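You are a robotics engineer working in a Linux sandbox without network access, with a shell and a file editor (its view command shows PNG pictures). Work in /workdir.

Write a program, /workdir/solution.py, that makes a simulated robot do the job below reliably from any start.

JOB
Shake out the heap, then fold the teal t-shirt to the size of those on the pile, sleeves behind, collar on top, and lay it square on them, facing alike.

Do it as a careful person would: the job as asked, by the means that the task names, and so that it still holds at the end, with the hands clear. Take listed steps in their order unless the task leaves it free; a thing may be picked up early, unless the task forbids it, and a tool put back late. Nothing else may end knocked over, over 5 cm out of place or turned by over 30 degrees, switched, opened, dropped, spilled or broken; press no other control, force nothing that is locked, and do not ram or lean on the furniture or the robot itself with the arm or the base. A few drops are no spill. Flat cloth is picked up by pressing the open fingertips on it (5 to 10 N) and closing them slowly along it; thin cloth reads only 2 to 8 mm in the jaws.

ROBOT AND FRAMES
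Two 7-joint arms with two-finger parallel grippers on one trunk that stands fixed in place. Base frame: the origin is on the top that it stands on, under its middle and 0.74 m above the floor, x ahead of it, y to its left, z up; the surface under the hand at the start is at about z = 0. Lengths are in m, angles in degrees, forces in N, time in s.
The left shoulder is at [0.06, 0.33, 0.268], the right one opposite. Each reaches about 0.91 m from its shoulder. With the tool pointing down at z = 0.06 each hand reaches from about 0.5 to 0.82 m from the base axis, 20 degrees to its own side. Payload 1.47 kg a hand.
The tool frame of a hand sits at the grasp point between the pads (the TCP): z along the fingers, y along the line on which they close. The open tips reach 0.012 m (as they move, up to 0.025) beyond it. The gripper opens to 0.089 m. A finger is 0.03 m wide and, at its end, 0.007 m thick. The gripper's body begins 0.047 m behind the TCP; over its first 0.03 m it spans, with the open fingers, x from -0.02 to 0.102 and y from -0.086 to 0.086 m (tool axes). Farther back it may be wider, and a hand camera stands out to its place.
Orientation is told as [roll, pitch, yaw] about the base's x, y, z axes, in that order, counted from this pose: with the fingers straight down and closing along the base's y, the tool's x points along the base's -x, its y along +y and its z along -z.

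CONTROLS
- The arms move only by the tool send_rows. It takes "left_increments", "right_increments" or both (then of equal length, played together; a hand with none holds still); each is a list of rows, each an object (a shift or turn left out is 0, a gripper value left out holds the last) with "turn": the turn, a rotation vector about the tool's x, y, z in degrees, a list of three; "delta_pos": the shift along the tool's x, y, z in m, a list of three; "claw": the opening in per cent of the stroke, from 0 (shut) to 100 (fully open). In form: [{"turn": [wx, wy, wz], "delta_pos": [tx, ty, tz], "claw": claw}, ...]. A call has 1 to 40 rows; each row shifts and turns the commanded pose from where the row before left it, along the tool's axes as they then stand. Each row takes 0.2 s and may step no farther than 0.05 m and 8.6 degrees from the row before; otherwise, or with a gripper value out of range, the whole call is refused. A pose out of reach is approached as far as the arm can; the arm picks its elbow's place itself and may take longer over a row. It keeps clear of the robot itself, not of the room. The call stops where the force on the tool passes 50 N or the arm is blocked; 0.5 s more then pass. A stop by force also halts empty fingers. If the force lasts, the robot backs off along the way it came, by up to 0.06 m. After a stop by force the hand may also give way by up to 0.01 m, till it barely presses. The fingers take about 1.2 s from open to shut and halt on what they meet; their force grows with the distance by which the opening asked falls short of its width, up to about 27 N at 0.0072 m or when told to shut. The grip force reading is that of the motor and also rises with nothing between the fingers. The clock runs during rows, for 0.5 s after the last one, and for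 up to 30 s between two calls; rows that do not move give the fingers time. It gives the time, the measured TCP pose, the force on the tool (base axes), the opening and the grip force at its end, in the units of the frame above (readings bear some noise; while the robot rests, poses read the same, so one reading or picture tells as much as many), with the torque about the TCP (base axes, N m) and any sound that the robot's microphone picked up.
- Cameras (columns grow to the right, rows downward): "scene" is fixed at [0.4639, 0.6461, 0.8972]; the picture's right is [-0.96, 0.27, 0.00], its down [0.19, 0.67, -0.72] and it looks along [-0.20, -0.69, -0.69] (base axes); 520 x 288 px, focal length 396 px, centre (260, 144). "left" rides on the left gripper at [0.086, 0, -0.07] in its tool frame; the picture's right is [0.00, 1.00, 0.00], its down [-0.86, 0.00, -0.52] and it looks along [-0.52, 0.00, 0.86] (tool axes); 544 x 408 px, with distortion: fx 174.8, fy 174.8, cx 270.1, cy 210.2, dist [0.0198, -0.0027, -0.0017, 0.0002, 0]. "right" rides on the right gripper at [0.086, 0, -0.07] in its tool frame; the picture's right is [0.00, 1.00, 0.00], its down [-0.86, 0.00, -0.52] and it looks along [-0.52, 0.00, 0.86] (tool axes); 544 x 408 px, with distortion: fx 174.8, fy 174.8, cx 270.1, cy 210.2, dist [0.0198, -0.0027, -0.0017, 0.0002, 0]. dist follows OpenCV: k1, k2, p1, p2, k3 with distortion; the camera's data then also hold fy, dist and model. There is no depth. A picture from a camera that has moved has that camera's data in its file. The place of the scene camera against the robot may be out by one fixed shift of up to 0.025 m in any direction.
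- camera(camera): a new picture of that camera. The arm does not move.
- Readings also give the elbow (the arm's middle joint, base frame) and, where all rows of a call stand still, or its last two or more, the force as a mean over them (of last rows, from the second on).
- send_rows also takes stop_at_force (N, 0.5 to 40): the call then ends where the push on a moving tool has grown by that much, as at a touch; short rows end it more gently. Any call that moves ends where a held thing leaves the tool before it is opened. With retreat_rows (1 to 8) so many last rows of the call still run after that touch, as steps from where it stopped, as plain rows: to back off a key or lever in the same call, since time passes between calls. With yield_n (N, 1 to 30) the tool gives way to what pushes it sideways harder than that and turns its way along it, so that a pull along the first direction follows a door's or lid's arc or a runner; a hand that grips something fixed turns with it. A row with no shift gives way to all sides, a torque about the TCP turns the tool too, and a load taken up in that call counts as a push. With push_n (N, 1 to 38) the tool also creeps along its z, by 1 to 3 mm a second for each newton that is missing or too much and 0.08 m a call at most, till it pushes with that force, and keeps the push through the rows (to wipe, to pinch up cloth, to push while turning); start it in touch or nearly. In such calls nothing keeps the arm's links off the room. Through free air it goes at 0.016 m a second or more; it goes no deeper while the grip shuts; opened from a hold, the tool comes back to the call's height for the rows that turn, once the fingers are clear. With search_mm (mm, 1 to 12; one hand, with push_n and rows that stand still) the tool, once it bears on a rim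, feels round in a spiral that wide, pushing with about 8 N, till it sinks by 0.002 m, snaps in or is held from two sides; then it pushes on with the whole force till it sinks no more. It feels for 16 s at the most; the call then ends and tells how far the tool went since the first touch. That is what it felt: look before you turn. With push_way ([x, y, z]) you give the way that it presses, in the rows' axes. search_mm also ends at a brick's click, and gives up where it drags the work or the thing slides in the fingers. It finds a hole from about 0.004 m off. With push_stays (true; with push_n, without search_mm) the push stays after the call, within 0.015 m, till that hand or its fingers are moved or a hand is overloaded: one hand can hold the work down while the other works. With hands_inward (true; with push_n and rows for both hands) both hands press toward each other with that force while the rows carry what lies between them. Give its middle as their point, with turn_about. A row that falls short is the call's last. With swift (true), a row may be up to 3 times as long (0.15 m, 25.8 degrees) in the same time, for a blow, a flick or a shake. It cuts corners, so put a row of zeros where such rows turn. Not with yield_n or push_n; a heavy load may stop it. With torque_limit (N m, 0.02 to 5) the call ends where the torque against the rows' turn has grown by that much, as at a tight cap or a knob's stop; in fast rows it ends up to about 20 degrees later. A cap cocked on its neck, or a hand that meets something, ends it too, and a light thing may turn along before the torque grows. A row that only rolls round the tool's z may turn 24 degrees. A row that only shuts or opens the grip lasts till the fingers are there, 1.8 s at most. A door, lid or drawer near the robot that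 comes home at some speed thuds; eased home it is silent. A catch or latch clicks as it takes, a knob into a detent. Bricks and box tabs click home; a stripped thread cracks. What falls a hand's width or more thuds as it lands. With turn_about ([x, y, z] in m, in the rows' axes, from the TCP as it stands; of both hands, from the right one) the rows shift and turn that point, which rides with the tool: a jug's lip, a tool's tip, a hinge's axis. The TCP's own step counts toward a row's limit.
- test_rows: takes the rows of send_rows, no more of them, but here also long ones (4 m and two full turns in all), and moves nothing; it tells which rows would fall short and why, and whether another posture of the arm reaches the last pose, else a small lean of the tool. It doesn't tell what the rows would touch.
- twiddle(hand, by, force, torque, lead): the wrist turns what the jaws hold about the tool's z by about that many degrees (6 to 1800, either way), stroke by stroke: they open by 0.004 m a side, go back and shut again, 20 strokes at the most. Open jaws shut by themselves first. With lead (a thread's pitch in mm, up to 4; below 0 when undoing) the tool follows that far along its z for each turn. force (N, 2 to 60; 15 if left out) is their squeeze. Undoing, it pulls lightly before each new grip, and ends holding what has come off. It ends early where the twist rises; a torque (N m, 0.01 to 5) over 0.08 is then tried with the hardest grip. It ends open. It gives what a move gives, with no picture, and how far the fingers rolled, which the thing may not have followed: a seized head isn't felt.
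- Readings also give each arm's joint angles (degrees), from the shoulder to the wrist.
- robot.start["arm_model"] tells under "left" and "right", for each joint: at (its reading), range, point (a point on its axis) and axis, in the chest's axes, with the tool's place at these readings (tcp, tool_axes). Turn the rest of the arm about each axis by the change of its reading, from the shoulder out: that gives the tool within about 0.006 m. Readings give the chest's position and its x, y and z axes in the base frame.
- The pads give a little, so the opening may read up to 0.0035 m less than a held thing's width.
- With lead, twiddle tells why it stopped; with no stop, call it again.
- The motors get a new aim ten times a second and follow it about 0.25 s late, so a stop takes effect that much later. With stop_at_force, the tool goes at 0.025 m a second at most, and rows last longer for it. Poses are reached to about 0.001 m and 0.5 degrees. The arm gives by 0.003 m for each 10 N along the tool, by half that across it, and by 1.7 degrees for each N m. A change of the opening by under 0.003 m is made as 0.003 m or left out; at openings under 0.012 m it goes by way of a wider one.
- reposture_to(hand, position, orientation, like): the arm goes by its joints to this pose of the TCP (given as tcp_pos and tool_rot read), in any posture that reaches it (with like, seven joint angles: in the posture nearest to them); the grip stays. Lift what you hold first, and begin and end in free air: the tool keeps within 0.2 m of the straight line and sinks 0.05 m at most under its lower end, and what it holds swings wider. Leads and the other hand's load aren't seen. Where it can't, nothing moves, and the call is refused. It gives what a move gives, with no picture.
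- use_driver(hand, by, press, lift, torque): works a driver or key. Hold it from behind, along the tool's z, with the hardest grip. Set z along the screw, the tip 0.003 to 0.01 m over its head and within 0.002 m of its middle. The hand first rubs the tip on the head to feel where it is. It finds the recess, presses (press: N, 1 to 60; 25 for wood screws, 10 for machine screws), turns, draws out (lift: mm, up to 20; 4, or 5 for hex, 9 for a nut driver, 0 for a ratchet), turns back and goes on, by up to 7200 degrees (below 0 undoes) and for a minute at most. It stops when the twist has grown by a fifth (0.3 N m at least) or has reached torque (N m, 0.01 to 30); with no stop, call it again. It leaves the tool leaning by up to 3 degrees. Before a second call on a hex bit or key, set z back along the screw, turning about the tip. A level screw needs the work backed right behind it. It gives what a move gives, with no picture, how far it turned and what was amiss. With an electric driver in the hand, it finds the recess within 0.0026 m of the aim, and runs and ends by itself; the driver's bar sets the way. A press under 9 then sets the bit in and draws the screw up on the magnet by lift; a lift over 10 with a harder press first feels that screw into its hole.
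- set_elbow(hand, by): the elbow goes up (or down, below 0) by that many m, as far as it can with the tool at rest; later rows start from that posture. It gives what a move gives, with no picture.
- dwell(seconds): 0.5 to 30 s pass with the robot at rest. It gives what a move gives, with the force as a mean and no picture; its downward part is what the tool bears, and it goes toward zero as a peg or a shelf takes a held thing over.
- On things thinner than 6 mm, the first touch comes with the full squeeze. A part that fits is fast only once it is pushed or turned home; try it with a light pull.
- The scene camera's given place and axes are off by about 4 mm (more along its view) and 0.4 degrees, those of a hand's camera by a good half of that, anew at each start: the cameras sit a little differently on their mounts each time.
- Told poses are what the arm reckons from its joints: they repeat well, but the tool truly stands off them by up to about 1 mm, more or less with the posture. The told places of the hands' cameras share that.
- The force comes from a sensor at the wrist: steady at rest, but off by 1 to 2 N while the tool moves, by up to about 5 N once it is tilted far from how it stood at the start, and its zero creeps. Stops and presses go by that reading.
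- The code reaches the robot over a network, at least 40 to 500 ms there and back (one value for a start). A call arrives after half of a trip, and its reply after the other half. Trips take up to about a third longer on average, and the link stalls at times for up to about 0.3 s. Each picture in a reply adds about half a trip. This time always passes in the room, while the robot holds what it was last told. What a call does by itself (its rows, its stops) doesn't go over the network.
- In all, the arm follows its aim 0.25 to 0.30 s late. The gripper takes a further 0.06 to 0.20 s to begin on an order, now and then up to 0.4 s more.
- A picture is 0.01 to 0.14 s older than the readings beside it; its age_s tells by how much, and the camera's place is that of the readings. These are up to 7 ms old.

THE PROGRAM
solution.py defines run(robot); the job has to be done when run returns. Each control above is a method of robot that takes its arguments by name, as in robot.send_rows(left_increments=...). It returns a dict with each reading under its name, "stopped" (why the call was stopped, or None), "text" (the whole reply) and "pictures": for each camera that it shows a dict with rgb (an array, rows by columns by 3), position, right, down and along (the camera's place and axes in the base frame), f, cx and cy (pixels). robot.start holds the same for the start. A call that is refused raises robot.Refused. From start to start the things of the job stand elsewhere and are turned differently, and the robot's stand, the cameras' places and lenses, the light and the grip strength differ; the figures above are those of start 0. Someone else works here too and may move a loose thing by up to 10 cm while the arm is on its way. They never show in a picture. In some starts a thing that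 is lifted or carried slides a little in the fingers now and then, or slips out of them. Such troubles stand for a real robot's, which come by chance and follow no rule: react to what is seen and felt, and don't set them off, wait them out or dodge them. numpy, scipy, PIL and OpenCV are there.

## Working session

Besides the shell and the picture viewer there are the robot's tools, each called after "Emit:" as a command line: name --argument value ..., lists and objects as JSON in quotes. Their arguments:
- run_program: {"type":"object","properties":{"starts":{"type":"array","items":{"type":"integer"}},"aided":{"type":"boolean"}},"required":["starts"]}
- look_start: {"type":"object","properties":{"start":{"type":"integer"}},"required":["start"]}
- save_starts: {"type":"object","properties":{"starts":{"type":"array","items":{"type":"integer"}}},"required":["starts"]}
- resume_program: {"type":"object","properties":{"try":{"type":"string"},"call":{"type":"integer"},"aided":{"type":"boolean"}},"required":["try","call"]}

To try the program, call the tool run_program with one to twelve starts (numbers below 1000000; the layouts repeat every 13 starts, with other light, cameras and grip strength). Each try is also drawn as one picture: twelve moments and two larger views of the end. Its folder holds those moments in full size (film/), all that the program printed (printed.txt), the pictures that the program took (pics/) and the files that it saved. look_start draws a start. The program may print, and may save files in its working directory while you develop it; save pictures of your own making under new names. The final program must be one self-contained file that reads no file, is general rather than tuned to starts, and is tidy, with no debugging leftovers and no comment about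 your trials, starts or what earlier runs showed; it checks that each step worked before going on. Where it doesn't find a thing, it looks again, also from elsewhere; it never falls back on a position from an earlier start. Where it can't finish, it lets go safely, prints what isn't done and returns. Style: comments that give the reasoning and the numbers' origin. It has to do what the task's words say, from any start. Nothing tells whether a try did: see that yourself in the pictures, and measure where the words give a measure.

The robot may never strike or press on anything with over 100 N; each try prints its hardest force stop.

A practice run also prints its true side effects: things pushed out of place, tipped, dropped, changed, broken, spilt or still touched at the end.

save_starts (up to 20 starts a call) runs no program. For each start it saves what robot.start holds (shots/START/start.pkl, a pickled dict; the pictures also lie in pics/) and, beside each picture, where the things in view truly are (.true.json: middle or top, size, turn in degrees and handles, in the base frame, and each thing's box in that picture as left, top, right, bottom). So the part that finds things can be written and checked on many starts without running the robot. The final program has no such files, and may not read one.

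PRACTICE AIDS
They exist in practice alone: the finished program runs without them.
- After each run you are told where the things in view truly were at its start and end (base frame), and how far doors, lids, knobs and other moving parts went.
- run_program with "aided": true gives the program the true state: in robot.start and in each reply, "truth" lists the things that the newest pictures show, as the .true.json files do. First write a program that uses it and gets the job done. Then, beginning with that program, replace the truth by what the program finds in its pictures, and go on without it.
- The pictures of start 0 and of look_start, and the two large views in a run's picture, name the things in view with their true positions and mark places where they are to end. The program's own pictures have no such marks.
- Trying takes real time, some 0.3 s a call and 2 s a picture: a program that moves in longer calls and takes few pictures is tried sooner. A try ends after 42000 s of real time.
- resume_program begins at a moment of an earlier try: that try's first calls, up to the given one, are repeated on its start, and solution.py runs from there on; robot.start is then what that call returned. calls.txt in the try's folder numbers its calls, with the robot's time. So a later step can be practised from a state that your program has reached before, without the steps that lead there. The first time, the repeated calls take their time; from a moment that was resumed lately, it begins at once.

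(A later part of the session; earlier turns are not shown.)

```bash
cd /workdir/dev; cat src/c_body.py
```

```text
# ---------------------------------------------------------------- moving the arms

def subdivide(waypoints, step, turn):
    """Poses along waypoints (... by m by 6), at most step m and turn degrees apart.

    All leading entries share the number of poses, so that two hands stay in time."""
    legs = np.diff(waypoints, axis=-2)
    need = np.maximum(np.linalg.norm(legs[..., :3], axis=-1) / step,
                      (np.abs(legs[..., 3]) + np.linalg.norm(legs[..., 4:], axis=-1)) / turn)
    counts = np.ceil(need.reshape(-1, need.shape[-1]).max(0) - 1e-6).astype(int)
    counts[-1] = max(counts[-1], 1)
    return np.concatenate([waypoints[..., i, None, :] + legs[..., i, None, :] * (np.arange(1, n + 1) / n)[:, None]
                           for i, n in enumerate(counts) if n], axis=-2)


def nearest(balls_a, balls_b):
    """Least gap between two arms' balls; leading axes broadcast."""
    squares = ((balls_a ** 2).sum(-1)[..., :, None] + (balls_b ** 2).sum(-1)[..., None, :]
               - 2 * balls_a @ balls_b.swapaxes(-1, -2))
    return (np.sqrt(np.maximum(squares, 0)) - Arm.WIDE_RADII[:, None] - Arm.WIDE_RADII).min((-1, -2))


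class Step:
    """One stretch of a hand's route: its choices and their drawbacks, in seconds.

    A route may begin with a fresh step, which brings an empty hand from anywhere, and from above,
    to one of the poses in choices (n by 6). In other steps (n by waypoints by 6) the hand turns
    evenly to the last waypoint's yaw and lean, which count from its bearing as it took the
    cloth. Waypoints that are places alone (n by waypoints by 3) leave the bearing as it is."""

    def __init__(self, choices, costs=0.0):
        self.choices = np.asarray(choices, float)
        self.costs = np.broadcast_to(costs, len(self.choices))
        self.fresh = self.choices.ndim == 2


STAY = Step(np.zeros((1, 0, 3)))
CLEAR = 0.09      # the height at which empty fingers travel, above the heap and the pile

# For each step the waypoints by hand; the least margin on the way; the cost; the postures in
# which fresh steps begin; and the balls of all postures on the way.
Plan = namedtuple("Plan", "legs margin cost starts swept")


class Routes:
    """The routes of one hand that are still in the running, step by step."""

    def __init__(self, body, hand):
        self.body, self.hand, self.arm = body, hand, body.arms[hand]
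        self.now = body.margins(hand, body.joints(hand))[0]
        self.begin(body.joints(hand)[None], body.aim[hand][None], body.taken_at[hand][None], np.zeros(1))

    def begin(self, q, poses, taken, cost):
        self.start, self.q, self.last, self.taken, self.cost = q, q, poses, taken, cost
        self.margin = np.ones(len(q))
        self.balls = np.zeros((len(q), 0, len(Arm.RADII), 3), np.float32)
        self.waypoints = []

    def worth_trying(self, poses):
        """Which poses leave the wrist, 0.27 m behind the fingertips, in reach and free."""
        wrists = poses[:, :3] - 0.27 * pose_axes(poses)[:, :, 2]
        reach = np.linalg.norm(wrists - self.arm.points[0], axis=1)
        room = np.minimum.reduce([self.body.room.clearance(wrists, 0.045), reach - 0.17, 0.74 - reach])
        return room >= min(0, room.max() - 0.01)

    def descents(self, step):
        """Begins anew above each choice of a fresh step, with the elbow swung three ways: it
        creeps to one side as the hand goes on, and may have to set off from the other."""
        worth = self.worth_trying(step.choices)
        ends, costs = (np.repeat(a[worth], 3, 0) for a in (step.choices, step.costs))
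        rolls = np.tile(np.radians([0, -40, 40]), worth.sum())
        over = ends.copy()
        over[:, 2] = np.maximum(over[:, 2], CLEAR)
        q = self.arm.reach(over, rolls)
        travel = np.abs(q - self.body.joints(self.hand))
        # With the upper arm upright the robot cannot set its roll, which then moves no elbow.
        unsure = travel[:, 2] * np.exp(-(q[:, 1] / 0.12) ** 2)
        self.now = self.body.WANTED_MARGIN
        self.begin(q, over, ends, 0.5 * travel.max(1) + np.abs(rolls) + 10 * unsure)
        return np.stack([over, ends], 1), np.arange(len(q)), costs

    def ways(self, step):
        """Every route continued by every choice, from its last pose on; whose continuation
        each is, and what the choice costs."""
        if step.fresh:
            return self.descents(step)
        parent, choice = np.divmod(np.arange(len(self.q) * len(step.choices)), len(step.choices))
        last, ends = self.last[parent], step.choices[choice]
        ways = np.repeat(last[:, None], 1 + ends.shape[1], 1)
        ways[:, 1:, :3] = ends[..., :3]
        if ends.shape[2] == 6:
            taken, end = self.taken[parent], ends[:, -1]
            end = pose_from(end[:, :3], pose_axes(end) @ TOOL_DOWN @ pose_axes(taken), end[:, 3] + taken[:, 3])
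            ways[..., 3:] = np.linspace(last[:, 3:], end[:, 3:], ways.shape[1], axis=1)
        worth = self.worth_trying(ways[:, -1])
        return ways[worth], parent[worth], step.costs[choice[worth]]

    def extend(self, ways, parent, cost, paths, partner=None, standing=None):
        """Keeps the best continuations. partner is the path of the other hand's fingers where
        that hand moves too, standing the other arm's balls where it has to stay as it is."""
        body = self.body
        q, nimble = self.arm.follow(self.q[parent], paths)
        margin, balls = body.margins(self.hand, q)
        short = np.linalg.norm(balls[..., -1, :] + TIP * pose_axes(paths)[..., 2] - paths[..., :3], axis=-1)
        margin = np.minimum(margin, 0.03 - 5 * short)
        # A hand in a tight spot may leave it: the shortfall is forgiven at first, unless it grows.
        fade = body.fade(self.balls.shape[1] + np.arange(paths.shape[1]))
        margin = margin + max(0, body.WANTED_MARGIN - self.now) * fade * (margin > self.now - 0.001)
        if standing is not None:
            margin = np.minimum(margin, nearest(balls, standing))
        margin = margin.min(1)
        # Joint travel stands for time. Near a singular posture the joints race and the real
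        # arm may go another way than foreseen, so such routes are made dear.
        travel = np.abs(np.diff(np.concatenate([self.q[parent, None], q], 1), axis=1)).max(2).sum(1)
        cost = (cost + self.cost[parent] + body.penalty(margin) + travel / 1.5
                + 12 * np.maximum(0, 1 - nimble.min(1) / 0.035) ** 2 + 4 * (q[..., 5].min(1) < 0))
        if partner is not None:
            # Two hands that each keep to their side of the middle between them cannot meet.
            apart = paths[..., :3] - partner
            apart /= np.linalg.norm(apart, axis=-1, keepdims=True) + 1e-9
            near = balls[:, :, Arm.WRIST:] - (paths[..., None, :3] + partner[:, None]) / 2
            side = (np.einsum("ntbi,nti->ntb", near, apart) - Arm.RADII[Arm.WRIST:]).min((1, 2))
            cost += 30 * np.maximum(0, 0.01 - side)
        # A beginning that looks dear now may be the only one that can go on, so the best few are
        # kept for each swing of the elbow and each third of the last joint's range.
        order = np.argsort(cost)
        order = order[cost[order] < cost[order[0]] + 50]
        family = np.round(self.start[parent[order]][:, [2, 6]] / np.radians([40, 120])) @ [1, 3]
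        keep = np.concatenate([order[family == f][:18 // len(set(family))] for f in set(family)])
        keep = keep[np.argsort(cost[keep])]
        old = parent[keep]
        self.waypoints = [w[old] for w in self.waypoints] + [ways[keep, 1:]]
        self.balls = np.concatenate([self.balls[old], balls[keep]], 1)
        self.margin = np.minimum(self.margin[old], margin[keep])
        self.start, self.taken = self.start[old], self.taken[old]
        self.q, self.last, self.cost = q[keep, -1], ways[keep, -1], cost[keep]


class Body:
    """The two arms: absolute poses, routes that are checked against the room, and pictures."""

    WANTED_MARGIN = 0.025    # more clearance than this earns a route nothing
    LEAST_MARGIN = 0.002

    def __init__(self, robot, room):
        self.robot, self.room = robot, room
        self.reading = dict(robot.start)
        chest = np.array(robot.start["chest position"])
        self.arms = {h: Arm(robot.start["arm_model"][h], chest) for h in HANDS}
        self.aim = {h: self.measured(h) for h in HANDS}
        self.taken_at = dict(self.aim)
        self.holding = set()
        # The postures of rest, turned every way that the room allows, and their balls.
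        turns = np.radians(np.arange(-105, 106, 15))
        q = np.repeat(Arm.RESTS, len(turns), 0)
        q[:, 0] = np.tile(turns, len(Arm.RESTS))
        self.rests = {}
        for hand in HANDS:
            margin, balls = self.margins(hand, q)
            self.rests[hand] = q[margin > 0.01], balls[margin > 0.01]

    def measured(self, hand, near_yaw=0.0):
        turn = Rotation.from_euler("xyz", self.reading[hand + "_tool_rot"], degrees=True)
        axes = turn.as_matrix() @ TOOL_DOWN
        return pose_from(self.reading[hand + "_tcp_pos"] + TIP * axes[:, 2], axes, near_yaw)

    def joints(self, hand):
        return np.radians(self.reading[hand + "_joint angles"])

    def balls(self, hand):
        return self.arms[hand].balls(self.joints(hand))

    def gap(self, hand):
        return self.reading[hand + "_finger_gap"]

    def force(self, hand):
        return np.array(self.reading[hand + "_wrist_force"])

    def clock(self):
        return self.reading["clock"]

    def picture(self, camera):
        return self.robot.camera(camera=camera)["pictures"][camera]

    # ---- checking routes

    def margins(self, hand, q):
        """The room that postures q leave, and their balls.

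        Nearness to a joint's limit counts as lack of room, too: 1 degree as 2 mm."""
        arm = self.arms[hand]
        balls = arm.balls(q)
        spare = np.degrees(np.minimum(q - arm.limits[:, 0], arm.limits[:, 1] - q))
        spare[..., 3] = np.minimum(spare[..., 3], np.degrees(q[..., 3]) - 30)   # a stretched elbow

        def from_column(base):
            return from_segment(balls, [*base, 0], [*base, 0.30]) - 0.068 - Arm.RADII

        # The fingers (the last ball) are meant to touch the table.
        gaps = [self.room.clearance(balls, Arm.RADII)[..., 1:], (balls[..., 2] - Arm.RADII + 0.01)[..., :-1],
                from_column(arm.base)[..., Arm.WRIST:], from_column(self.arms[OTHER[hand]].base) - 0.012,
                0.002 * (spare - 4)]
        return np.minimum.reduce([g.min(-1) for g in gaps]), balls

    def penalty(self, margin):
        return (100 * np.maximum(0, self.WANTED_MARGIN - margin)
                + (margin < self.LEAST_MARGIN) * (100 - 1000 * margin))

    @staticmethod
    def fade(index):
        return np.clip(1.3 - 0.3 * index, 0, 1)

    def search(self, steps):
        """The best Plan through steps (by hand: a list for one, or two lists of equal length)."""
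        hands = list(steps)
        routes = [Routes(self, h) for h in hands]
        for pair in zip(*steps.values()):
            ways, parents, costs = zip(*(r.ways(step) for r, step in zip(routes, pair)))
            longest = max(2, *(w.shape[1] for w in ways))
            ways = [np.pad(w, [(0, 0), (0, longest - w.shape[1]), (0, 0)], "edge") for w in ways]
            both = np.concatenate(ways)
            paths = subdivide(both, 0.06, 22)
            if any(step.fresh for step in pair):
                paths = np.concatenate([both[:, :1], paths], 1)
            paths = np.split(paths, [len(ways[0])])
            for i, hand in enumerate(hands):
                # An idle, empty hand is not looked at here: it will make way.
                other = ({"partner": paths[1 - i][..., :3].mean(0)} if len(hands) == 2
                         else {"standing": self.balls(OTHER[hand])} if OTHER[hand] in self.holding else {})
                routes[i].extend(ways[i], parents[i], costs[i], paths[i], **other)
        if len(hands) == 1:
            # An idle arm needs some posture of rest that is clear of the whole route.
            idle = self.rests[OTHER[hands[0]]][1]
            between = np.array([nearest(balls[:, None], idle).min(0).max() for balls in routes[0].balls])
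            between += OTHER[hands[0]] in self.holding
            total = routes[0].cost + self.penalty(between)
            picks = [np.argmin(total)]
            margin, cost = min(routes[0].margin[picks[0]], between[picks[0]]), total.min()
        else:
            a, b = routes
            between = np.array([nearest(balls, b.balls).min(1) for balls in a.balls])
            total = a.cost[:, None] + b.cost + self.penalty(between)
            picks = np.unravel_index(np.argmin(total), total.shape)
            margin, cost = min(a.margin[picks[0]], b.margin[picks[1]], between[picks]), total[picks]
        chosen = list(zip(hands, routes, picks))
        legs = [{h: r.waypoints[k][i] for h, r, i in chosen} for k in range(len(routes[0].waypoints))]
        return Plan(legs, margin, cost, {h: r.start[i] for h, r, i in chosen if steps[h][0].fresh},
                    np.concatenate([r.balls[i] for _, r, i in chosen]))

    def plan(self, steps, what):
        """As search, but fails where even the best route has no room."""
        plan = self.search(steps)
        if plan.margin < self.LEAST_MARGIN:
            raise Failure(f"the arms have no room for {what}")
        return plan

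    # ---- taking empty hands from posture to posture

    def joint_way(self, hand, start, goal, other):
        """Postures that lead on straight lines from start to goal, past the other arm's balls;
        None where none are found."""
        def margins(q):
            margin, balls = self.margins(hand, q)
            over_cloth = (balls[..., 2] - Arm.RADII)[..., Arm.WRIST:].min(-1) - 0.05
            return np.minimum.reduce([margin, over_cloth, nearest(balls, other)])

        if nearest(self.arms[hand].balls(goal), other) < self.LEAST_MARGIN:
            return None
        direct = margins(np.linspace(start, goal, 25))
        # The way cannot be roomier than its ends.
        tight = max(0, self.WANTED_MARGIN - min(direct[0], direct[-1]))
        if direct.min() > min(0.012, self.WANTED_MARGIN - tight - 0.002):
            return [goal]
        # Otherwise two postures on the way are drawn in toward a rest, and shaken up.
        chance = np.random.default_rng(0)
        for count, shaking in ((300, 0.12), (900, 0.4)):
            shares = np.sort(chance.random((count, 2, 1)), 1) + chance.normal(0, 0.25, (count, 1, 7))
            via = start + np.clip(shares, 0, 1) * (goal - start)
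            rests = Arm.RESTS[chance.integers(len(Arm.RESTS), size=(count, 1))]
            drawn_in = np.minimum(1, 1.5 * chance.random((count, 2, 1))) * [0, 1, 0, 1, 1, 1, 0]
            via += (rests - via) * drawn_in + chance.normal(0, shaking, (count, 1, 7))
            ways = np.concatenate([np.tile(start, (count, 1, 1)), via, np.tile(goal, (count, 1, 1))], 1)
            margin = margins(np.linspace(ways[:, :-1], ways[:, 1:], 10, axis=2)).min((1, 2))
            good = margin > min(self.LEAST_MARGIN, self.WANTED_MARGIN - tight - 0.001)
            if good.any():
                cost = np.abs(np.diff(ways, axis=1)).max(2).sum(1) + 3 * self.penalty(margin + tight)
                return list(ways[good][np.argmin(cost[good]), 1:])
        return None

    def ranked_rests(self, hand, avoid):
        """Postures of rest, first those that are easy to get to and well clear of the balls in avoid."""
        now = self.joints(hand)
        q = self.rests[hand][0] + [0, 0, 0, 0, 0, 0, now[6] / 2]
        q = np.vstack([q[self.margins(hand, q)[0] > 0.01], self.rests[hand][0]])
        margin, balls = self.margins(hand, np.linspace(now, q, 7))
        apart = nearest(balls[-1, :, None], avoid).min(1)
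        on_the_way = np.minimum(margin, nearest(balls, self.balls(OTHER[hand])))[1:].min(0)
        return q[np.argsort(np.abs(q - now).max(1) + self.penalty(np.minimum(margin[-1], apart))
                            + 30 * np.maximum(0, 0.1 - apart) + 2 * (on_the_way < 0.012))]

    def moves_for(self, order):
        """The postures that take the arms through order (pairs of hand and goal), or None."""
        at, moves = {h: self.joints(h) for h in HANDS}, []
        for hand, goal in order:
            if not np.array_equal(goal, at[hand]):
                way = self.joint_way(hand, at[hand], goal, self.arms[OTHER[hand]].balls(at[OTHER[hand]]))
                if way is None:
                    return None
                at[hand], moves = goal, moves + [(hand, q) for q in way]
        return moves

    def begin(self, plan):
        """Takes the arms to where plan begins, and an idle arm out of its way."""
        goals = {h: plan.starts.get(h, self.joints(h)) for h in HANDS}
        rests = {}
        for hand in sorted(set(HANDS) - self.holding, key=lambda h: (h in plan.legs[0], h)):
            other = OTHER[hand]
            coming = self.arms[other].balls(np.linspace(self.joints(other), goals[other], 8))
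            idle = hand not in plan.legs[0]
            rests[hand] = self.ranked_rests(hand, np.concatenate([coming, plan.swept]) if idle else coming)
            if idle and nearest(np.concatenate([coming, plan.swept]), self.balls(hand)).min() < 0.06:
                goals[hand] = rests[hand][0]
        # One arm goes after the other. Where they are in each other's way, one rests in between,
        # and if need be both.
        turns = [[(h, goals[h]), (OTHER[h], goals[OTHER[h]])] for h in HANDS]
        orders = turns + [[(turn[1][0], rests[turn[1][0]][0])] + turn for turn in turns if turn[1][0] in rests]
        chance = np.random.default_rng(0)
        orders += [[(h, chance.choice(rests[h][:10 + k])) for h, _ in turns[k % 2] if h in rests][k % 3 == 0:] + turns[k // 2 % 2]
                   for k in range(40)]
        found = []
        for k, order in enumerate(orders):
            found += [moves for moves in [self.moves_for(order)] if moves is not None]
            if found and (k >= 3 or len(found[-1]) <= 3):
                break
        else:
            raise Failure("the arms are in each other's way")
        for hand, q in min(found, key=len):
            self.reposture(hand, q)
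        for hand in plan.starts:
            self.aim[hand] = self.measured(hand, plan.legs[0][hand][-1, 3])

    def reposture(self, hand, q, halvings=2):
        tip, tool = (a[0] for a in self.arms[hand].forward(q[None])[:2])
        try:
            reply = self.robot.reposture_to(
                hand=hand, position=(tip - TIP * tool[:, 2]).tolist(), like=np.degrees(q).tolist(),
                orientation=Rotation.from_matrix(tool @ TOOL_DOWN).as_euler("xyz", degrees=True).tolist())
        except self.robot.Refused:
            # The robot refuses a swing that strays far from the straight line. Its halves stray
            # less, and a quarter is short enough to be done in rows.
            if halvings:
                for part in ((self.joints(hand) + q) / 2, q):
                    self.reposture(hand, part, halvings - 1)
            else:
                self.taken_at[hand] = np.zeros(6)
                self.go(self.plan({hand: [Step([[pose_from(tip, tool, self.aim[hand][3])]])]}, "a move").legs)
            return
        self.reading.update(reply)
        self.aim[hand] = self.measured(hand)
        if reply["stopped"]:
            raise Failure(reply["stopped"])

    # ---- sending rows

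    def send(self, paths, openings=None, **options):
        """Plays poses, one a row. openings maps a hand to one opening in m, or one for each row."""
        count = len(next(iter(paths.values())))
        for first in range(0, count, 40):
            rows = {}
            for hand, path in paths.items():
                poses = np.vstack([self.aim[hand], path[first:first + 40]])
                back = pose_axes(poses).swapaxes(1, 2)
                tcp = poses[:, :3] - TIP * back[:, 2]
                shifts = (back[:-1] @ np.diff(tcp, axis=0)[..., None])[..., 0]
                turns = Rotation.from_matrix(back[:-1] @ back[1:].swapaxes(1, 2)).as_rotvec(degrees=True)
                rows[hand] = [{"delta_pos": s.tolist(), "turn": t.tolist()} for s, t in zip(shifts, turns)]
                if openings and hand in openings:
                    for row, opening in zip(rows[hand], np.broadcast_to(openings[hand], count)[first:]):
                        row["claw"] = float(np.clip(100 * opening / STROKE, 0, 100))
                self.aim[hand] = poses[-1]
            reply = self.robot.send_rows(**{h + "_increments": r for h, r in rows.items()}, **options)
            self.reading.update(reply)
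            stopped = reply["stopped"]
            for hand in paths:
                now = self.measured(hand, self.aim[hand][3])
                short = np.linalg.norm((now - self.aim[hand])[:3])
                if short > 0.02 and "push_n" not in options:
                    stopped = stopped or f"the {hand} hand fell short of its goal"
                # Under load the arm gives way, so there the pose asked for is the better guess.
                if stopped or "push_n" in options or short > 0.01 or np.linalg.norm(self.force(hand)) < 3:
                    self.aim[hand] = now
            if stopped:
                return stopped
        return None

    def move(self, legs, openings=None, speed=0.22, rest=0, **options):
        """Goes through the waypoints of legs at speed (m/s), then stands still for rest rows."""
        hands = list(legs[0])
        ways = {h: self.aim[h][None] for h in hands}
        for leg in legs:
            count = len(next(iter(leg.values())))
            ways = {h: np.vstack([way, leg[h] if h in leg else way[[-1] * count]]) for h, way in ways.items()}
        ways = np.array(list(ways.values()))
        swift = speed > 0.225
        # A row lasts 0.2 s, and may turn by 8.6 degrees (a swift one by 25.8).
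        paths = subdivide(ways, speed * 0.2, 20 if swift else 8.2)
        if swift:
            # Half steps at both ends, so that the hand sets off and arrives gently.
            first, last = (ways[:, :1] + paths[:, :1]) / 2, paths[:, -1:]
            before = paths[:, -2:-1] if paths.shape[1] > 1 else first
            paths = np.concatenate([first, paths[:, :-1], (before + last) / 2, last], 1)
            options["swift"] = True
        paths = np.concatenate([paths] + [paths[:, -1:]] * rest, 1)
        return self.send(dict(zip(hands, paths)), openings, **options)

    def go(self, legs, openings=None, **options):
        """As move, for moves that nothing should stop."""
        stopped = self.move(legs, openings, **options)
        if stopped:
            raise Failure(stopped)

    def grip(self, openings):
        """Only opens or shuts; such a row lasts till the fingers are there."""
        self.send({h: self.aim[h][None] for h in openings}, openings)
```

```bash
cd /workdir/dev; cat src/d_sight.py src/e_steps.py src/f_shirt.py src/g_pile.py
```

```text
# ---------------------------------------------------------------- seeing the table from above

CELL = 0.002                                # the size of a cell of the top view, about one pixel
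CAMERA_PLACE = np.array([0.086, 0, -0.095])  # a hand camera from the fingertips, and its axes
CAMERA_AXES = np.array([[0, 1, 0], [-0.856, 0, -0.517], [-0.517, 0, 0.856]])


def tealness(rgb):
    """Green over red: about 0.7 on the shirts, in light and shade, and under 0.2 on all else."""
    rgb = cv2.GaussianBlur(rgb, (0, 0), 0.7).astype(np.float32)
    return (rgb[..., 1] - rgb[..., 0]) / (rgb[..., 1] + 8)


def warmth(rgb):
    """Red over blue: about 0.8 on the print, 0.45 on the wooden board, near 0 on the table."""
    rgb = cv2.GaussianBlur(rgb, (0, 0), 0.7).astype(np.float32)
    return (rgb[..., 0] - rgb[..., 2]) / (rgb[..., 0] + 8)


def covered_by_arms(picture, balls, radii):
    mask = np.zeros(picture["rgb"].shape[:2], np.uint8)
    ring = np.stack([np.cos(np.arange(12) * np.pi / 6), np.sin(np.arange(12) * np.pi / 6)], 1)
    for centre, radius in zip(balls, radii):
        ray = centre - picture["position"]
        if ray @ picture["along"] < 0.2 * np.linalg.norm(ray):
            continue
        side = unit(np.cross(ray, picture["down"]))
        u, v, _ = project(picture, centre + radius * ring @ [side, unit(np.cross(ray, side))])
        outline = np.clip(np.stack([u, v], 1), -2000, 2000).astype(np.int32)
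        cv2.fillPoly(mask, [cv2.convexHull(outline)], 1)
    return mask > 0


class TopView:
    """Pictures laid onto a level plane. Rows run away from the wall, columns to the right."""

    def __init__(self, room, shots, height=0.004):
        self.room = room
        self.shots = shots
        self.origin = np.array([-0.03, -0.08])     # depth and run of the first cell
        depth, run = np.meshgrid(np.arange(-0.03, room.DEPTH + 0.06, CELL),
                                 np.arange(-0.08, room.LENGTH + 0.02, CELL), indexing="ij")
        self.xy = room.place(depth[..., None], run[..., None])
        points = np.dstack([self.xy, np.full(depth.shape, height)])
        self.rgb = np.zeros(depth.shape + (3,), np.uint8)
        self.teal = np.zeros(depth.shape, np.float32)
        self.warm = np.zeros(depth.shape, np.float32)
        self.least_teal = np.full(depth.shape, 9, np.float32)
        best = np.zeros(depth.shape)
        for picture, hidden in shots:
            rgb, seen = sample(picture, picture["rgb"], points, hidden)
            teal, warm = tealness(rgb), warmth(rgb)
            # Each cell is taken from the picture that looks down on it most steeply.
            rays = picture["position"] - points
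            steep = seen * rays[..., 2] / np.linalg.norm(rays, axis=2)
            use = steep > best
            best = np.maximum(best, steep)
            self.rgb[use], self.teal[use], self.warm[use] = rgb[use], teal[use], warm[use]
            # The print counts as cloth, and so does the blurred line around it.
            printed = ndimage.binary_dilation(ndimage.binary_erosion(warm > 0.62), iterations=4)
            self.least_teal[seen] = np.minimum(self.least_teal, np.maximum(teal, printed))[seen]
        self.seen = best > 0
        self.least_teal[~self.seen] = 0

    def cell(self, xy):
        """Row and column (not rounded) of base frame points."""
        return (np.stack([self.room.depth(xy), self.room.run(xy)], -1) - self.origin) / CELL

    def at(self, image, xy):
        rc = np.rint(self.cell(xy)).astype(int)
        return image[np.clip(rc[..., 0], 0, image.shape[0] - 1), np.clip(rc[..., 1], 0, image.shape[1] - 1)]

    def cloth_parts(self, without=False):
        """The patches of cloth, the largest first, each with the share of wood around it."""
        labels, count = ndimage.label(ndimage.binary_opening((self.least_teal > 0.33) & ~np.asarray(without)))
        bare = self.seen & (self.teal < 0.25)
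        wood = self.warm > np.median(self.warm[bare]) + 0.17
        sizes = np.bincount(labels.ravel(), minlength=count + 1)[1:] * CELL ** 2
        parts = []
        for k in np.argsort(-sizes)[:np.sum(sizes > 0.006)]:
            mask = ndimage.binary_fill_holes(labels == k + 1)
            ring = ndimage.binary_dilation(mask, iterations=6) & ~mask & bare
            parts.append((mask, wood[ring].sum() / max(ring.sum(), 1)))
        return parts


class Eyes:
    """Takes the hand cameras to where they see a stretch of the table."""

    def __init__(self, body):
        self.body = body
        self.lens = {h: body.robot.start["pictures"][h] for h in HANDS}
        self.blind = {h: own_gripper(self.lens[h]) for h in HANDS}

    def shot(self, hand):
        """A picture, and the pixels in it that the robot itself covers."""
        picture = self.body.picture(hand)
        own = Arm.WRIST
        balls = np.vstack([self.body.balls(OTHER[hand]), self.body.balls(hand)[:own]])
        radii = np.concatenate([Arm.RADII, Arm.RADII[:own]]) + 0.005
        return picture, self.blind[hand] | covered_by_arms(picture, balls, radii)

    def drawbacks(self, hand, poses, points):
        """For each pose, a cost for missing points on the table and for seeing them aslant."""
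        targets, costs = np.column_stack([points, np.zeros(len(points))]), []
        for place, tool in zip(poses[:, :3], pose_axes(poses)):
            camera = place + tool @ CAMERA_PLACE
            right, down, along = CAMERA_AXES @ tool.T
            u, v, seen = project({**self.lens[hand], "position": camera, "right": right,
                                  "down": down, "along": along}, targets)
            seen[seen] = ~self.blind[hand][v[seen].astype(int), u[seen].astype(int)]
            slant = np.linalg.norm(targets[:, :2] - camera[:2], axis=1) / camera[2]
            costs.append(25 * (1 - seen.mean()) + 3 * slant.mean())
        return np.array(costs)

    def viewpoints(self, hand, points, roam):
        """A step to poses from which points are seen, from at most roam beside their middle."""
        room = self.body.room
        centres = [points.mean(0) + roam * (a * room.ahead + b * room.left) for a in (-1, 0, 1) for b in (-1, 0, 1)]
        goals = np.array([pose(c, z, yaw, -tilt * direction(yaw))
                          for c in centres for z in (0.30, 0.37) for tilt in (0, 14, 28)
                          for yaw in room.angle + np.arange(-180, 180, 45)])
        goals[:, :3] -= pose_axes(goals) @ CAMERA_PLACE
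        costs = self.drawbacks(hand, goals, points)
        # The arm may not be able to turn the hand every way, so the best of each yaw are kept.
        order = (np.argsort(costs.reshape(-1, 8), axis=0)[:12] * 8 + np.arange(8)).ravel()
        return Step(goals[order], costs[order])

    def sidestep(self, hand, points):
        """A step of 0.1 m to a second view of points. The hand does not turn, so that the camera's
        error on its mount is the same in both views and drops out of a height."""
        goals = self.body.aim[hand] + np.array([pose(0.1 * direction(d), 0) for d in range(0, 360, 30)])
        return Step(goals[:, None, :3], self.drawbacks(hand, goals, points))


# ---------------------------------------------------------------- steps that routes are made of

def leans(*sizes):
    return np.array([(0, 0)] + [size * direction(d) for size in sizes for d in range(0, 360, 45)])


HIGH_LEANS = leans(25, 45, 65, 85)     # under the shelf a raised hand has to lie nearly level
LOW_LEANS = leans(15, 30, 45, 60)


def pitches(way, sizes, sideways=(0,)):
    """Leans toward way (below 0: away from it), which turn held cloth about its own edge."""
    return np.array([size * way + side * across(way) for size in sizes for side in sideways])


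def through(points, turn=0.0, twists=(0,), choices=HIGH_LEANS, weight=1.0, liked=(0, 0)):
    """A step through points that ends turned by turn and any of twists, with any lean in choices."""
    ends = np.array([[turn + twist, *lean] for twist in twists for lean in choices])
    ways = np.zeros((len(ends), len(points), 6))
    ways[..., :3], ways[..., 3:] = points, ends[:, None]
    costs = np.abs(ends[:, 0] - turn) + np.linalg.norm(ends[:, 1:] - liked, axis=1)
    return Step(ways, weight * costs / 60)


def shortening(opening):
    """How far open fingertips stand back from shut ones: they swing on links of 0.055 m."""
    return 0.055 - np.sqrt(0.055 ** 2 - np.maximum(opening / 2 - 0.008, 0) ** 2)


class Pinch:
    """A place to pinch cloth. The fingers stand open along the line out, around middle.

    They meet at point. With one_sided, that is where the inner finger stands, and the outer one
    sweeps the cloth up to it, so that the rest of the shirt is not drawn along."""

    HOVER = 0.007
    TILTS = (0, -12, 12, -24, 24, -36, 36)

    def __init__(self, middle, out, opening=0.034, one_sided=False, twists=(0,), surface=0.003, easy_tilt=18):
        self.middle, self.out, self.opening = np.asarray(middle, float), unit(out), opening
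        self.reach = opening / 2 if one_sided else 0.0
        self.point = self.middle - self.reach * self.out
        self.twists, self.surface, self.easy_tilt = twists, surface, easy_tilt

    def approach(self, tilts=TILTS):
        """A step to just over the cloth.

        The hand may tilt about the closing line only, so that both fingers touch alike; their
        lower corners, 0.012 m from the middle, then come first."""
        ways, costs = [], []
        for twist in self.twists:
            for yaw in heading(self.out) + twist + np.array([-90, 90]):
                for tilt in tilts:
                    z = self.surface + self.HOVER + 0.012 * abs(np.sin(np.radians(tilt))) - shortening(self.opening)
                    ways.append(pose(self.middle, z, yaw, tilt * direction(yaw)))
                    costs.append((tilt / self.easy_tilt) ** 2 + abs(twist) / 20)
        return Step(ways, costs)


class Lay:
    """The way in which both hands lay down a shirt that reaches hanging below them.

    They go toward the wall (toward = 1) or away from it (-1). What lay beyond the pinches hangs
    as a flap. With tuck it hangs in front and comes to lie beneath, and the same face stays up;
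    otherwise the shirt is turned over."""

    def __init__(self, hanging, toward=1, tuck=False):
        self.hanging, self.toward, self.tuck = hanging, toward, tuck
        # Fingers that point at the wall get nearer to it than upright ones.
        self.back = 0.03 if toward < 0 else 0.08 if tuck else 0.06
        self.front = self.back + hanging
        # Fingers that point back at the shirt lay the crease in their jaws outward.
        self.pitch = -30 * toward * tuck

    def held_at(self, front):
        """The depth at which the shirt can swing freely."""
        return front if self.toward > 0 else 0.11

    def way(self, front):
        """Stretches of depths and heights between the depths back and front."""
        travel, start = front - self.back, front if self.toward > 0 else self.back
        # Cloth for which there is no room stays slack: beside the hands, or if these are to make
        # a crease, in the sleeve that touches first.
        length = travel if self.tuck else self.hanging
        # The hands set off faster than they sink, so that the lowest tip trails.
        way = [[(0, length + 0.012)], [(0.07, length - 0.05), (min(length - 0.1, travel - 0.02), 0.1)], [(travel, 0.014)]]
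        return [[(start - self.toward * gone, z) for gone, z in stretch] for stretch in way]


# ---------------------------------------------------------------- the shirt's shape

class Outline:
    """The outline of the flat shirt, as measured in top views: x across from its middle, y down
    from the collar's tips. Each stretch is named after the part that it bounds."""

    HALF = [("collar", 0, 0.012), ("collar", 0.033, 0.009), ("collar", 0.052, 0.0),
            ("shoulder", 0.066, 0.013), ("sleeve", 0.136, 0.042), ("sleeve", 0.195, 0.072),
            ("sleeve", 0.247, 0.106), ("sleeve", 0.203, 0.188), ("side", 0.163, 0.180),
            ("side", 0.154, 0.26), ("hem", 0.150, 0.42), (None, 0, 0.42)]
    LENGTH, HALF_WIDTH = 0.42, 0.152
    HALF_SPAN = 0.235    # from the middle to a cuff, less the cloth that a pinch takes up
    PRINT = 0.135        # y of the print on the chest

    def __init__(self):
        points, normals, names = [], [], []
        for (name, *a), (_, *b) in zip(self.HALF, self.HALF[1:]):
            step = np.subtract(b, a)
            count = max(1, round(np.linalg.norm(step) / 0.008))
            points += [a + step * (k + 0.5) / count for k in range(count)]
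            normals += [-across(unit(step))] * count
            names += [name] * count
        self.points = np.vstack([points, np.multiply(points, [-1, 1])])
        self.normals = np.vstack([normals, np.multiply(normals, [-1, 1])])
        self.names = np.array(names * 2)

    def top_edge(self, x):
        """y of the shoulder line at x."""
        return np.interp(abs(x), *np.array([p[1:] for p in self.HALF[:7]]).T)


OUTLINE = Outline()


class Frame:
    """Axes on the table for a flat thing: y runs along down, x a quarter turn to its right.

    So on a shirt that lies face down, x points to its wearer's left."""

    def __init__(self, origin, down):
        self.origin, self.down = np.asarray(origin, float), unit(down)
        self.side = -across(self.down)

    def at(self, x, y):
        return self.origin + np.multiply.outer(x, self.side) + np.multiply.outer(y, self.down)

    def local(self, points):
        return (points - self.origin) @ np.array([self.side, self.down]).T


# The shirt's frame; the sign of x on the side that was matched; how well the outline meets the
# rim in all (0 to 1), and for each part of that side.
Match = namedtuple("Match", "frame side score parts")
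# A corner's place, and the directions in which its two edges lead up to it.
Corner = namedtuple("Corner", "tip out down")


class Cloth:
    """The shirt's silhouette in a top view."""

    def __init__(self, view, mask):
        self.view, self.mask = view, mask
        self.points = view.xy[mask]
        self.area = mask.sum() * CELL ** 2
        self.centre = self.points.mean(0)
        coloured = view.xy[mask & (view.warm > 0.5)]
        self.print = coloured.mean(0) if len(coloured) * CELL ** 2 > 4e-5 else None
        inside, outside = ndimage.distance_transform_edt(mask), ndimage.distance_transform_edt(~mask)
        self.distance = ndimage.gaussian_filter((outside - inside + mask - 0.5) * CELL, 1.0)
        by_depth, by_run = np.gradient(ndimage.gaussian_filter(self.distance, 1.5), CELL)
        self.outward = -by_depth[..., None] * view.room.ahead - by_run[..., None] * view.room.left
        self.rim = mask & (inside < 1.2)

    def tip_near(self, point, inset):
        """Where to pinch the tip at a point of the rim, and the way that it points. The place
        lies inset within the rim, if the tip is wide enough, so that both fingers stand on cloth."""
        away = np.linalg.norm(self.points - point, axis=1)
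        fit = np.minimum(-self.distance[self.mask], inset) - 0.2 * away - (away > away.min() + 2 * inset)
        return self.points[np.argmax(fit)], unit(point - self.points[away < away.min() + 0.07].mean(0))

    def nearest(self, point, inset=0.0):
        """The nearest place that lies at least inset within the rim."""
        lacking = np.maximum(0, inset + self.distance[self.mask])
        return self.points[np.argmin(np.linalg.norm(self.points - point, axis=1) + 10 * lacking)]

    def farthest(self, way):
        reach = self.points @ way
        return self.points[reach > reach.max() - 0.004].mean(0)

    def edge(self, point, out, within=0.05):
        """Where the cloth ends on the line through point along out, over a finger's width."""
        along, beside = ((self.points - point) @ np.array([out, across(out)]).T).T
        near = (np.abs(along) < within)
        ends = [along[near & (np.abs(beside - b) < 0.004)].max(initial=-within) for b in (-0.01, 0, 0.01)]
        return point + out * np.median(ends)

    def corner(self, out, down):
        """The corner that points between out and down, from straight lines through its two edges."""
        tip = self.farthest(unit(out + down))
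        (a, b), (c, d) = ([self.edge(tip - back * way, other) for back in (0.045, 0.11)]
                          for way, other in ((out, down), (down, out)))
        return Corner(crossing([a, c], [b, d]), unit(a - b), unit(c - d))

    def sharpest(self, count=6):
        """Points of the rim with the least cloth around them: most often sleeves and corners."""
        around = ndimage.gaussian_filter(self.mask.astype(np.float32), 0.022 / CELL)[self.rim]
        found = []
        for point in self.view.xy[self.rim][np.argsort(around)]:
            if len(found) < count and all(np.linalg.norm(point - other) > 0.05 for other in found):
                found.append(point)
        return found

    def agreement(self, placings, slack):
        """How well each point of the outline meets the rim (0 to 1), for placings (n by 3: the
        collar's place and the heading toward the hem)."""
        down = direction(placings[:, 2]).T
        axes = np.stack([-across(down.T).T, down], 1)
        points = placings[:, None, :2] + OUTLINE.points @ axes
        facing = (self.view.at(self.outward, points) * (OUTLINE.normals @ axes)).sum(-1)
        return np.exp(-(self.view.at(self.distance, points) / slack) ** 2) * np.clip((facing - 0.6) / 0.3, 0, 1)

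    def match(self, out=None):
        """The side of the shirt that lies flattest; in doubt the one toward out."""
        return max((self.match_side(side) for side in (-1, 1)),
                   key=lambda match: match.score + 0.1 * (out is not None and match.side * match.frame.side @ out > 0))

    def match_side(self, side):
        """Lays the outline on the silhouette so that most of one side meets the rim. Collar,
        shoulder and sleeve count most, as folds may mimic the straight parts."""
        own = OUTLINE.points[:, 0] * side > 0
        weights = {"collar": (2, 2), "shoulder": (1, 2), "sleeve": (0.3, 1.5), "side": (0, 0.7), "hem": (0.3, 0.7)}
        weight = np.array([weights[name][int(mine)] for name, mine in zip(OUTLINE.names, own)])
        rim, outward = self.view.xy[self.rim][::3], self.outward[self.rim][::3]
        facing = np.degrees(np.arctan2(outward[:, 1], outward[:, 0]))
        # The middles of collar and cuff are tried at each point of the rim.
        placings = []
        for mark in ([0, 0.012], [side * 0.225, 0.147]):
            k = np.argmin(np.linalg.norm(OUTLINE.points - mark, axis=1))
            for turn in range(-20, 21, 5):
                down = facing + turn + 90 - heading(OUTLINE.normals[k])
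                offset = OUTLINE.points[k, 0] * direction(down - 90) + OUTLINE.points[k, 1] * direction(down)
                placings.append(np.column_stack([rim - offset.T, down]))
        placings = np.vstack(placings)
        steps = np.stack(np.meshgrid(*[[-1, 0, 1]] * 3), -1).reshape(-1, 3) * [1, 1, 250]
        for keep, step, slack in ((60, 0.006, 0.014), (30, 0.004, 0.011), (10, 0.002, 0.009), (4, 0.001, 0.009)):
            best = placings[np.argsort(self.agreement(placings, slack) @ weight)[-keep:]]
            placings = (best[:, None] + step * steps).reshape(-1, 3)
        best = placings[np.argmax(self.agreement(placings, 0.009) @ weight)]
        meets = self.agreement(best[None], 0.012)[0]
        return Match(Frame(best[:2], direction(best[2])), side, meets @ weight / weight.sum(),
                     {name: meets[(OUTLINE.names == name) & own].mean() for name in weights})

    def flap_on_top(self, match):
        """The direction of the crease, where the shirt is folded from the matched corner of its
        hem to the other sleeve and the hem's part lies on top; else None."""
        frame, side = match.frame, match.side
        if match.parts["side"] < 0.2 or self.view.at(self.mask, frame.at(-side * 0.06, 0.37)):
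            return None
        tip, armpit = self.farthest(unit(frame.down + 0.7 * side * frame.side)), frame.at(-side * 0.158, 0.15)
        beyond = side * across(unit(tip - armpit))
        first, second = (self.edge(armpit + share * (tip - armpit), beyond, 0.08) for share in (0.2, 0.75))
        crease = unit(second - first)
        # The flap's side seam then casts a thin shadow, which is sought within 0.04 m of its place.
        shifts, along = np.arange(-0.04, 0.041, 0.002), np.linspace(0, 1, 30)
        x = -side * (OUTLINE.HALF_WIDTH + shifts[:, None, None] * (1 - along) + shifts[:, None] * along)
        light = np.log(self.view.rgb[..., 1] + 5.0)
        before, on, after = (self.view.at(light, first + mirrored(frame.at(x + off, 0.23 + 0.14 * along) - first, crease))
                             for off in (-0.005, 0, 0.005))
        # It darkens the cloth by 5 to 12 per cent; smooth cloth varies by under 2.
        return crease if np.percentile((before + after) / 2 - on, 30, axis=-1).max() > 0.035 else None


def collar_place(view, frame):
    """The neck's place in frame, if the collar's front seam shows near its origin; else None.

    The seam is an arc of 0.056 m about the neck, a tenth darker than the cloth beside it."""
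    light = np.log(view.rgb[..., 1] + np.float32(5))
    places = np.mgrid[-0.046:0.047:CELL, -0.024:0.049:CELL].reshape(2, -1).T
    arc = direction(np.linspace(25, 155, 25)).T

    def along(radius):
        rows, columns = view.cell(frame.at(*(places[:, None] + radius * arc).T)).astype(np.float32).T
        return cv2.remap(light, columns, rows, cv2.INTER_LINEAR)

    dark = np.max([np.clip((along(r - 0.005) + along(r + 0.005)) / 2 - along(r), -0.08, 0.08).mean(1)
                   for r in (0.051, 0.056, 0.061)], 0)
    note("collar", dark=dark.max())
    return places[dark.argmax()] if dark.max() > 0.035 else None


class Sheet:
    """The shirt as it lies face up, its hem roughly along down and its unfolded side along out.

    The frame starts between the collar's tips; side is the sign of x toward out."""

    def __init__(self, cloth, down, out):
        self.cloth = cloth
        rough = Frame(cloth.print - OUTLINE.PRINT * down, down)
        self.collar = collar_place(cloth.view, rough)
        middle = 0 if self.collar is None else self.collar[0]
        x, y = rough.local(cloth.points).T
        neck = rough.at(middle, np.mean([y[np.abs(x - middle - tip) < 0.02].min(initial=0.1) for tip in (-0.05, 0.05)]))
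        self.corner = cloth.corner(out, down)
        self.frame = Frame(neck, self.corner.tip - OUTLINE.HALF_WIDTH * self.corner.out - neck)
        self.side = np.sign(out @ self.frame.side)

    def faults(self):
        """How far it is from lying flat, in several respects; over 1 is too far."""
        frame, cloth, corner = self.frame, self.cloth, self.corner
        places = self.side * np.linspace(-0.05, 0.11, 9)
        hem = np.array([frame.local(cloth.edge(frame.at(x, OUTLINE.LENGTH), frame.down, 0.06))[1] for x in places])
        return {"collar": 2 * (self.collar is None),
                "length": abs(hem[:6].mean() - OUTLINE.LENGTH - 0.005) / 0.026,
                "hem": np.ptp(hem - np.polyval(np.polyfit(places, hem, 1), places)) / 0.016,
                "corner": abs(corner.out @ corner.down) / 0.3,
                "print": abs(frame.local(cloth.print)[0]) / 0.03}

    def crease(self):
        """A frame on the folded side's edge, level with the neck, and how far the edge strays from it."""
        frame, rows = self.frame, np.linspace(0.06, 0.39, 12)
        edge = np.array([frame.local(self.cloth.edge(frame.at(-self.side * 0.1, y), -self.side * frame.side, 0.08))[0] for y in rows])
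        slope, offset = np.polyfit(rows, edge, 1)
        return Frame(frame.at(offset, 0), frame.down + slope * frame.side), np.abs(edge - offset - slope * rows).max()


class Strip:
    """The shirt with both its sides folded under; down tells roughly where its hem lies."""

    def __init__(self, cloth, down):
        self.frame = Frame(cloth.centre, down)
        for _ in range(2):
            x, y = self.frame.local(cloth.points).T
            self.length = np.ptp(y) + CELL
            # The rounded ends are left out.
            rows = y.min() + self.length * np.linspace(0.12, 0.92, 30)
            edges = np.array([np.percentile(x[np.abs(y - row) < 0.005], (0, 100)) for row in rows])
            slope, offset = np.polyfit(rows, edges.mean(1), 1)
            self.frame = Frame(self.frame.at(offset + slope * y.min(), y.min()), self.frame.down + slope * self.frame.side)
        reach = (edges - (offset + slope * rows)[:, None]) * [-1, 1] + CELL / 2
        # The upper half will be the top, and the lower one may be narrower.
        self.width = 2 * np.median(reach[:15].mean(1))
        self.uneven = max(reach.max() - self.width / 2, self.width / 2 - reach[:15].min())
        self.collar = collar_place(TopView(cloth.view.room, cloth.view.shots, 0.018), self.frame)


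# ---------------------------------------------------------------- the pile

def rectangle(points):
    """Middle, direction of the longer side, width and length of the least rectangle round points."""
    middle, (a, b), angle = cv2.minAreaRect(points.astype(np.float32))
    return np.array(middle), direction(angle + 90 * (b > a)), min(a, b) + CELL, max(a, b) + CELL


def print_place(room, shots, near):
    """Where the print is that two pictures show within 0.13 m of near, and how high."""
    spots = []
    for shot in shots:
        view = TopView(room, [shot], 0.06)
        within = ndimage.binary_fill_holes(view.teal > 0.33) & (np.linalg.norm(view.xy - near, axis=2) < 0.13)
        spot = within & ndimage.binary_erosion(view.warm > 0.55)
        if spot.sum() * CELL ** 2 < 3e-4:
            raise Failure("the print of the top shirt on the pile was not seen")
        spots.append(above(view.xy[spot].mean(0), 0.06))
    return crossing([picture["position"] for picture, _ in shots], spots)


class Pile:
    """The folded shirts on their board. The frame starts in the middle of the collar's end."""

    def __init__(self, room, shots):
        """From two pictures, the first taken from straight above, where no side of it shows."""
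        view, mask = self.patch(room, shots[0], 0.04)
        self.print = print_place(room, shots, view.xy[mask].mean(0))
        self.top = self.print[2]
        # The top shirt is widest about half its thickness below its top.
        view, mask = self.patch(room, shots[0], self.top - 0.012)
        self.middle, along, self.width, self.length = rectangle(view.xy[mask])
        whole = view.seen[ndimage.binary_dilation(mask, iterations=2) & ~mask].mean() > 0.93
        if not (whole and 0.015 < self.top < 0.15 and mask.sum() * CELL ** 2 > 0.85 * self.width * self.length):
            note("bad pile", view=view, whole=whole, top=self.top, w=self.width, l=self.length, a=mask.sum() * CELL ** 2)
            raise Failure("the pile was not seen whole")
        # The print lies on the chest, beyond the middle as seen from the collar.
        down = along * np.sign((self.print[:2] - self.middle) @ along)
        self.frame = Frame(self.middle - down * self.length / 2, down)

    @staticmethod
    def patch(room, shot, height):
        view = TopView(room, [shot], height)
        on_wood = [mask for mask, wood in view.cloth_parts() if wood > 0.2]
        if not on_wood:
            raise Failure("the pile was not found")
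        return view, on_wood[0]

    def outside(self, points):
        """How far points lie outside it, seen from above."""
        beyond = np.abs(self.frame.local(points[..., :2]) - [0, self.length / 2]) - [self.width / 2, self.length / 2]
        return np.linalg.norm(np.maximum(beyond, 0), axis=-1)

    def distance(self, points):
        return np.hypot(self.outside(points), np.maximum(points[..., 2] - self.top, 0))

    def corners(self):
        return self.frame.at(np.array([-1, 1, 1, -1]) * self.width / 2, np.array([0, 0, 1, 1]) * self.length)


class Packet:
    """The folded shirt as it lies on the pile, from two pictures as for the pile itself.

    It has the pile's colour, so only its print, its collar and the cloth that reaches over the
    pile's edges can be told apart. That is enough, as its size was measured before."""

    def __init__(self, room, shots):
        pile = room.pile
        kite = print_place(room, shots, pile.middle)
        self.thickness = kite[2] - pile.top
        self.shift = pile.frame.local(kite[:2]) - [0, OUTLINE.PRINT]
        view = self.view = TopView(room, shots[:1], pile.top + 0.018)
        self.collar = collar_place(view, pile.frame)
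        teal = ndimage.binary_opening(view.teal > 0.4, iterations=2) & (pile.outside(view.xy) < 0.1)
        local = pile.frame.local(view.xy[teal]) - [0, pile.length / 2]
        # Beyond the edges at -x and at the collar, then at +x and at the fold.
        self.overhang = np.array([-local.min(0), local.max(0)]) - [pile.width / 2, pile.length / 2]
```

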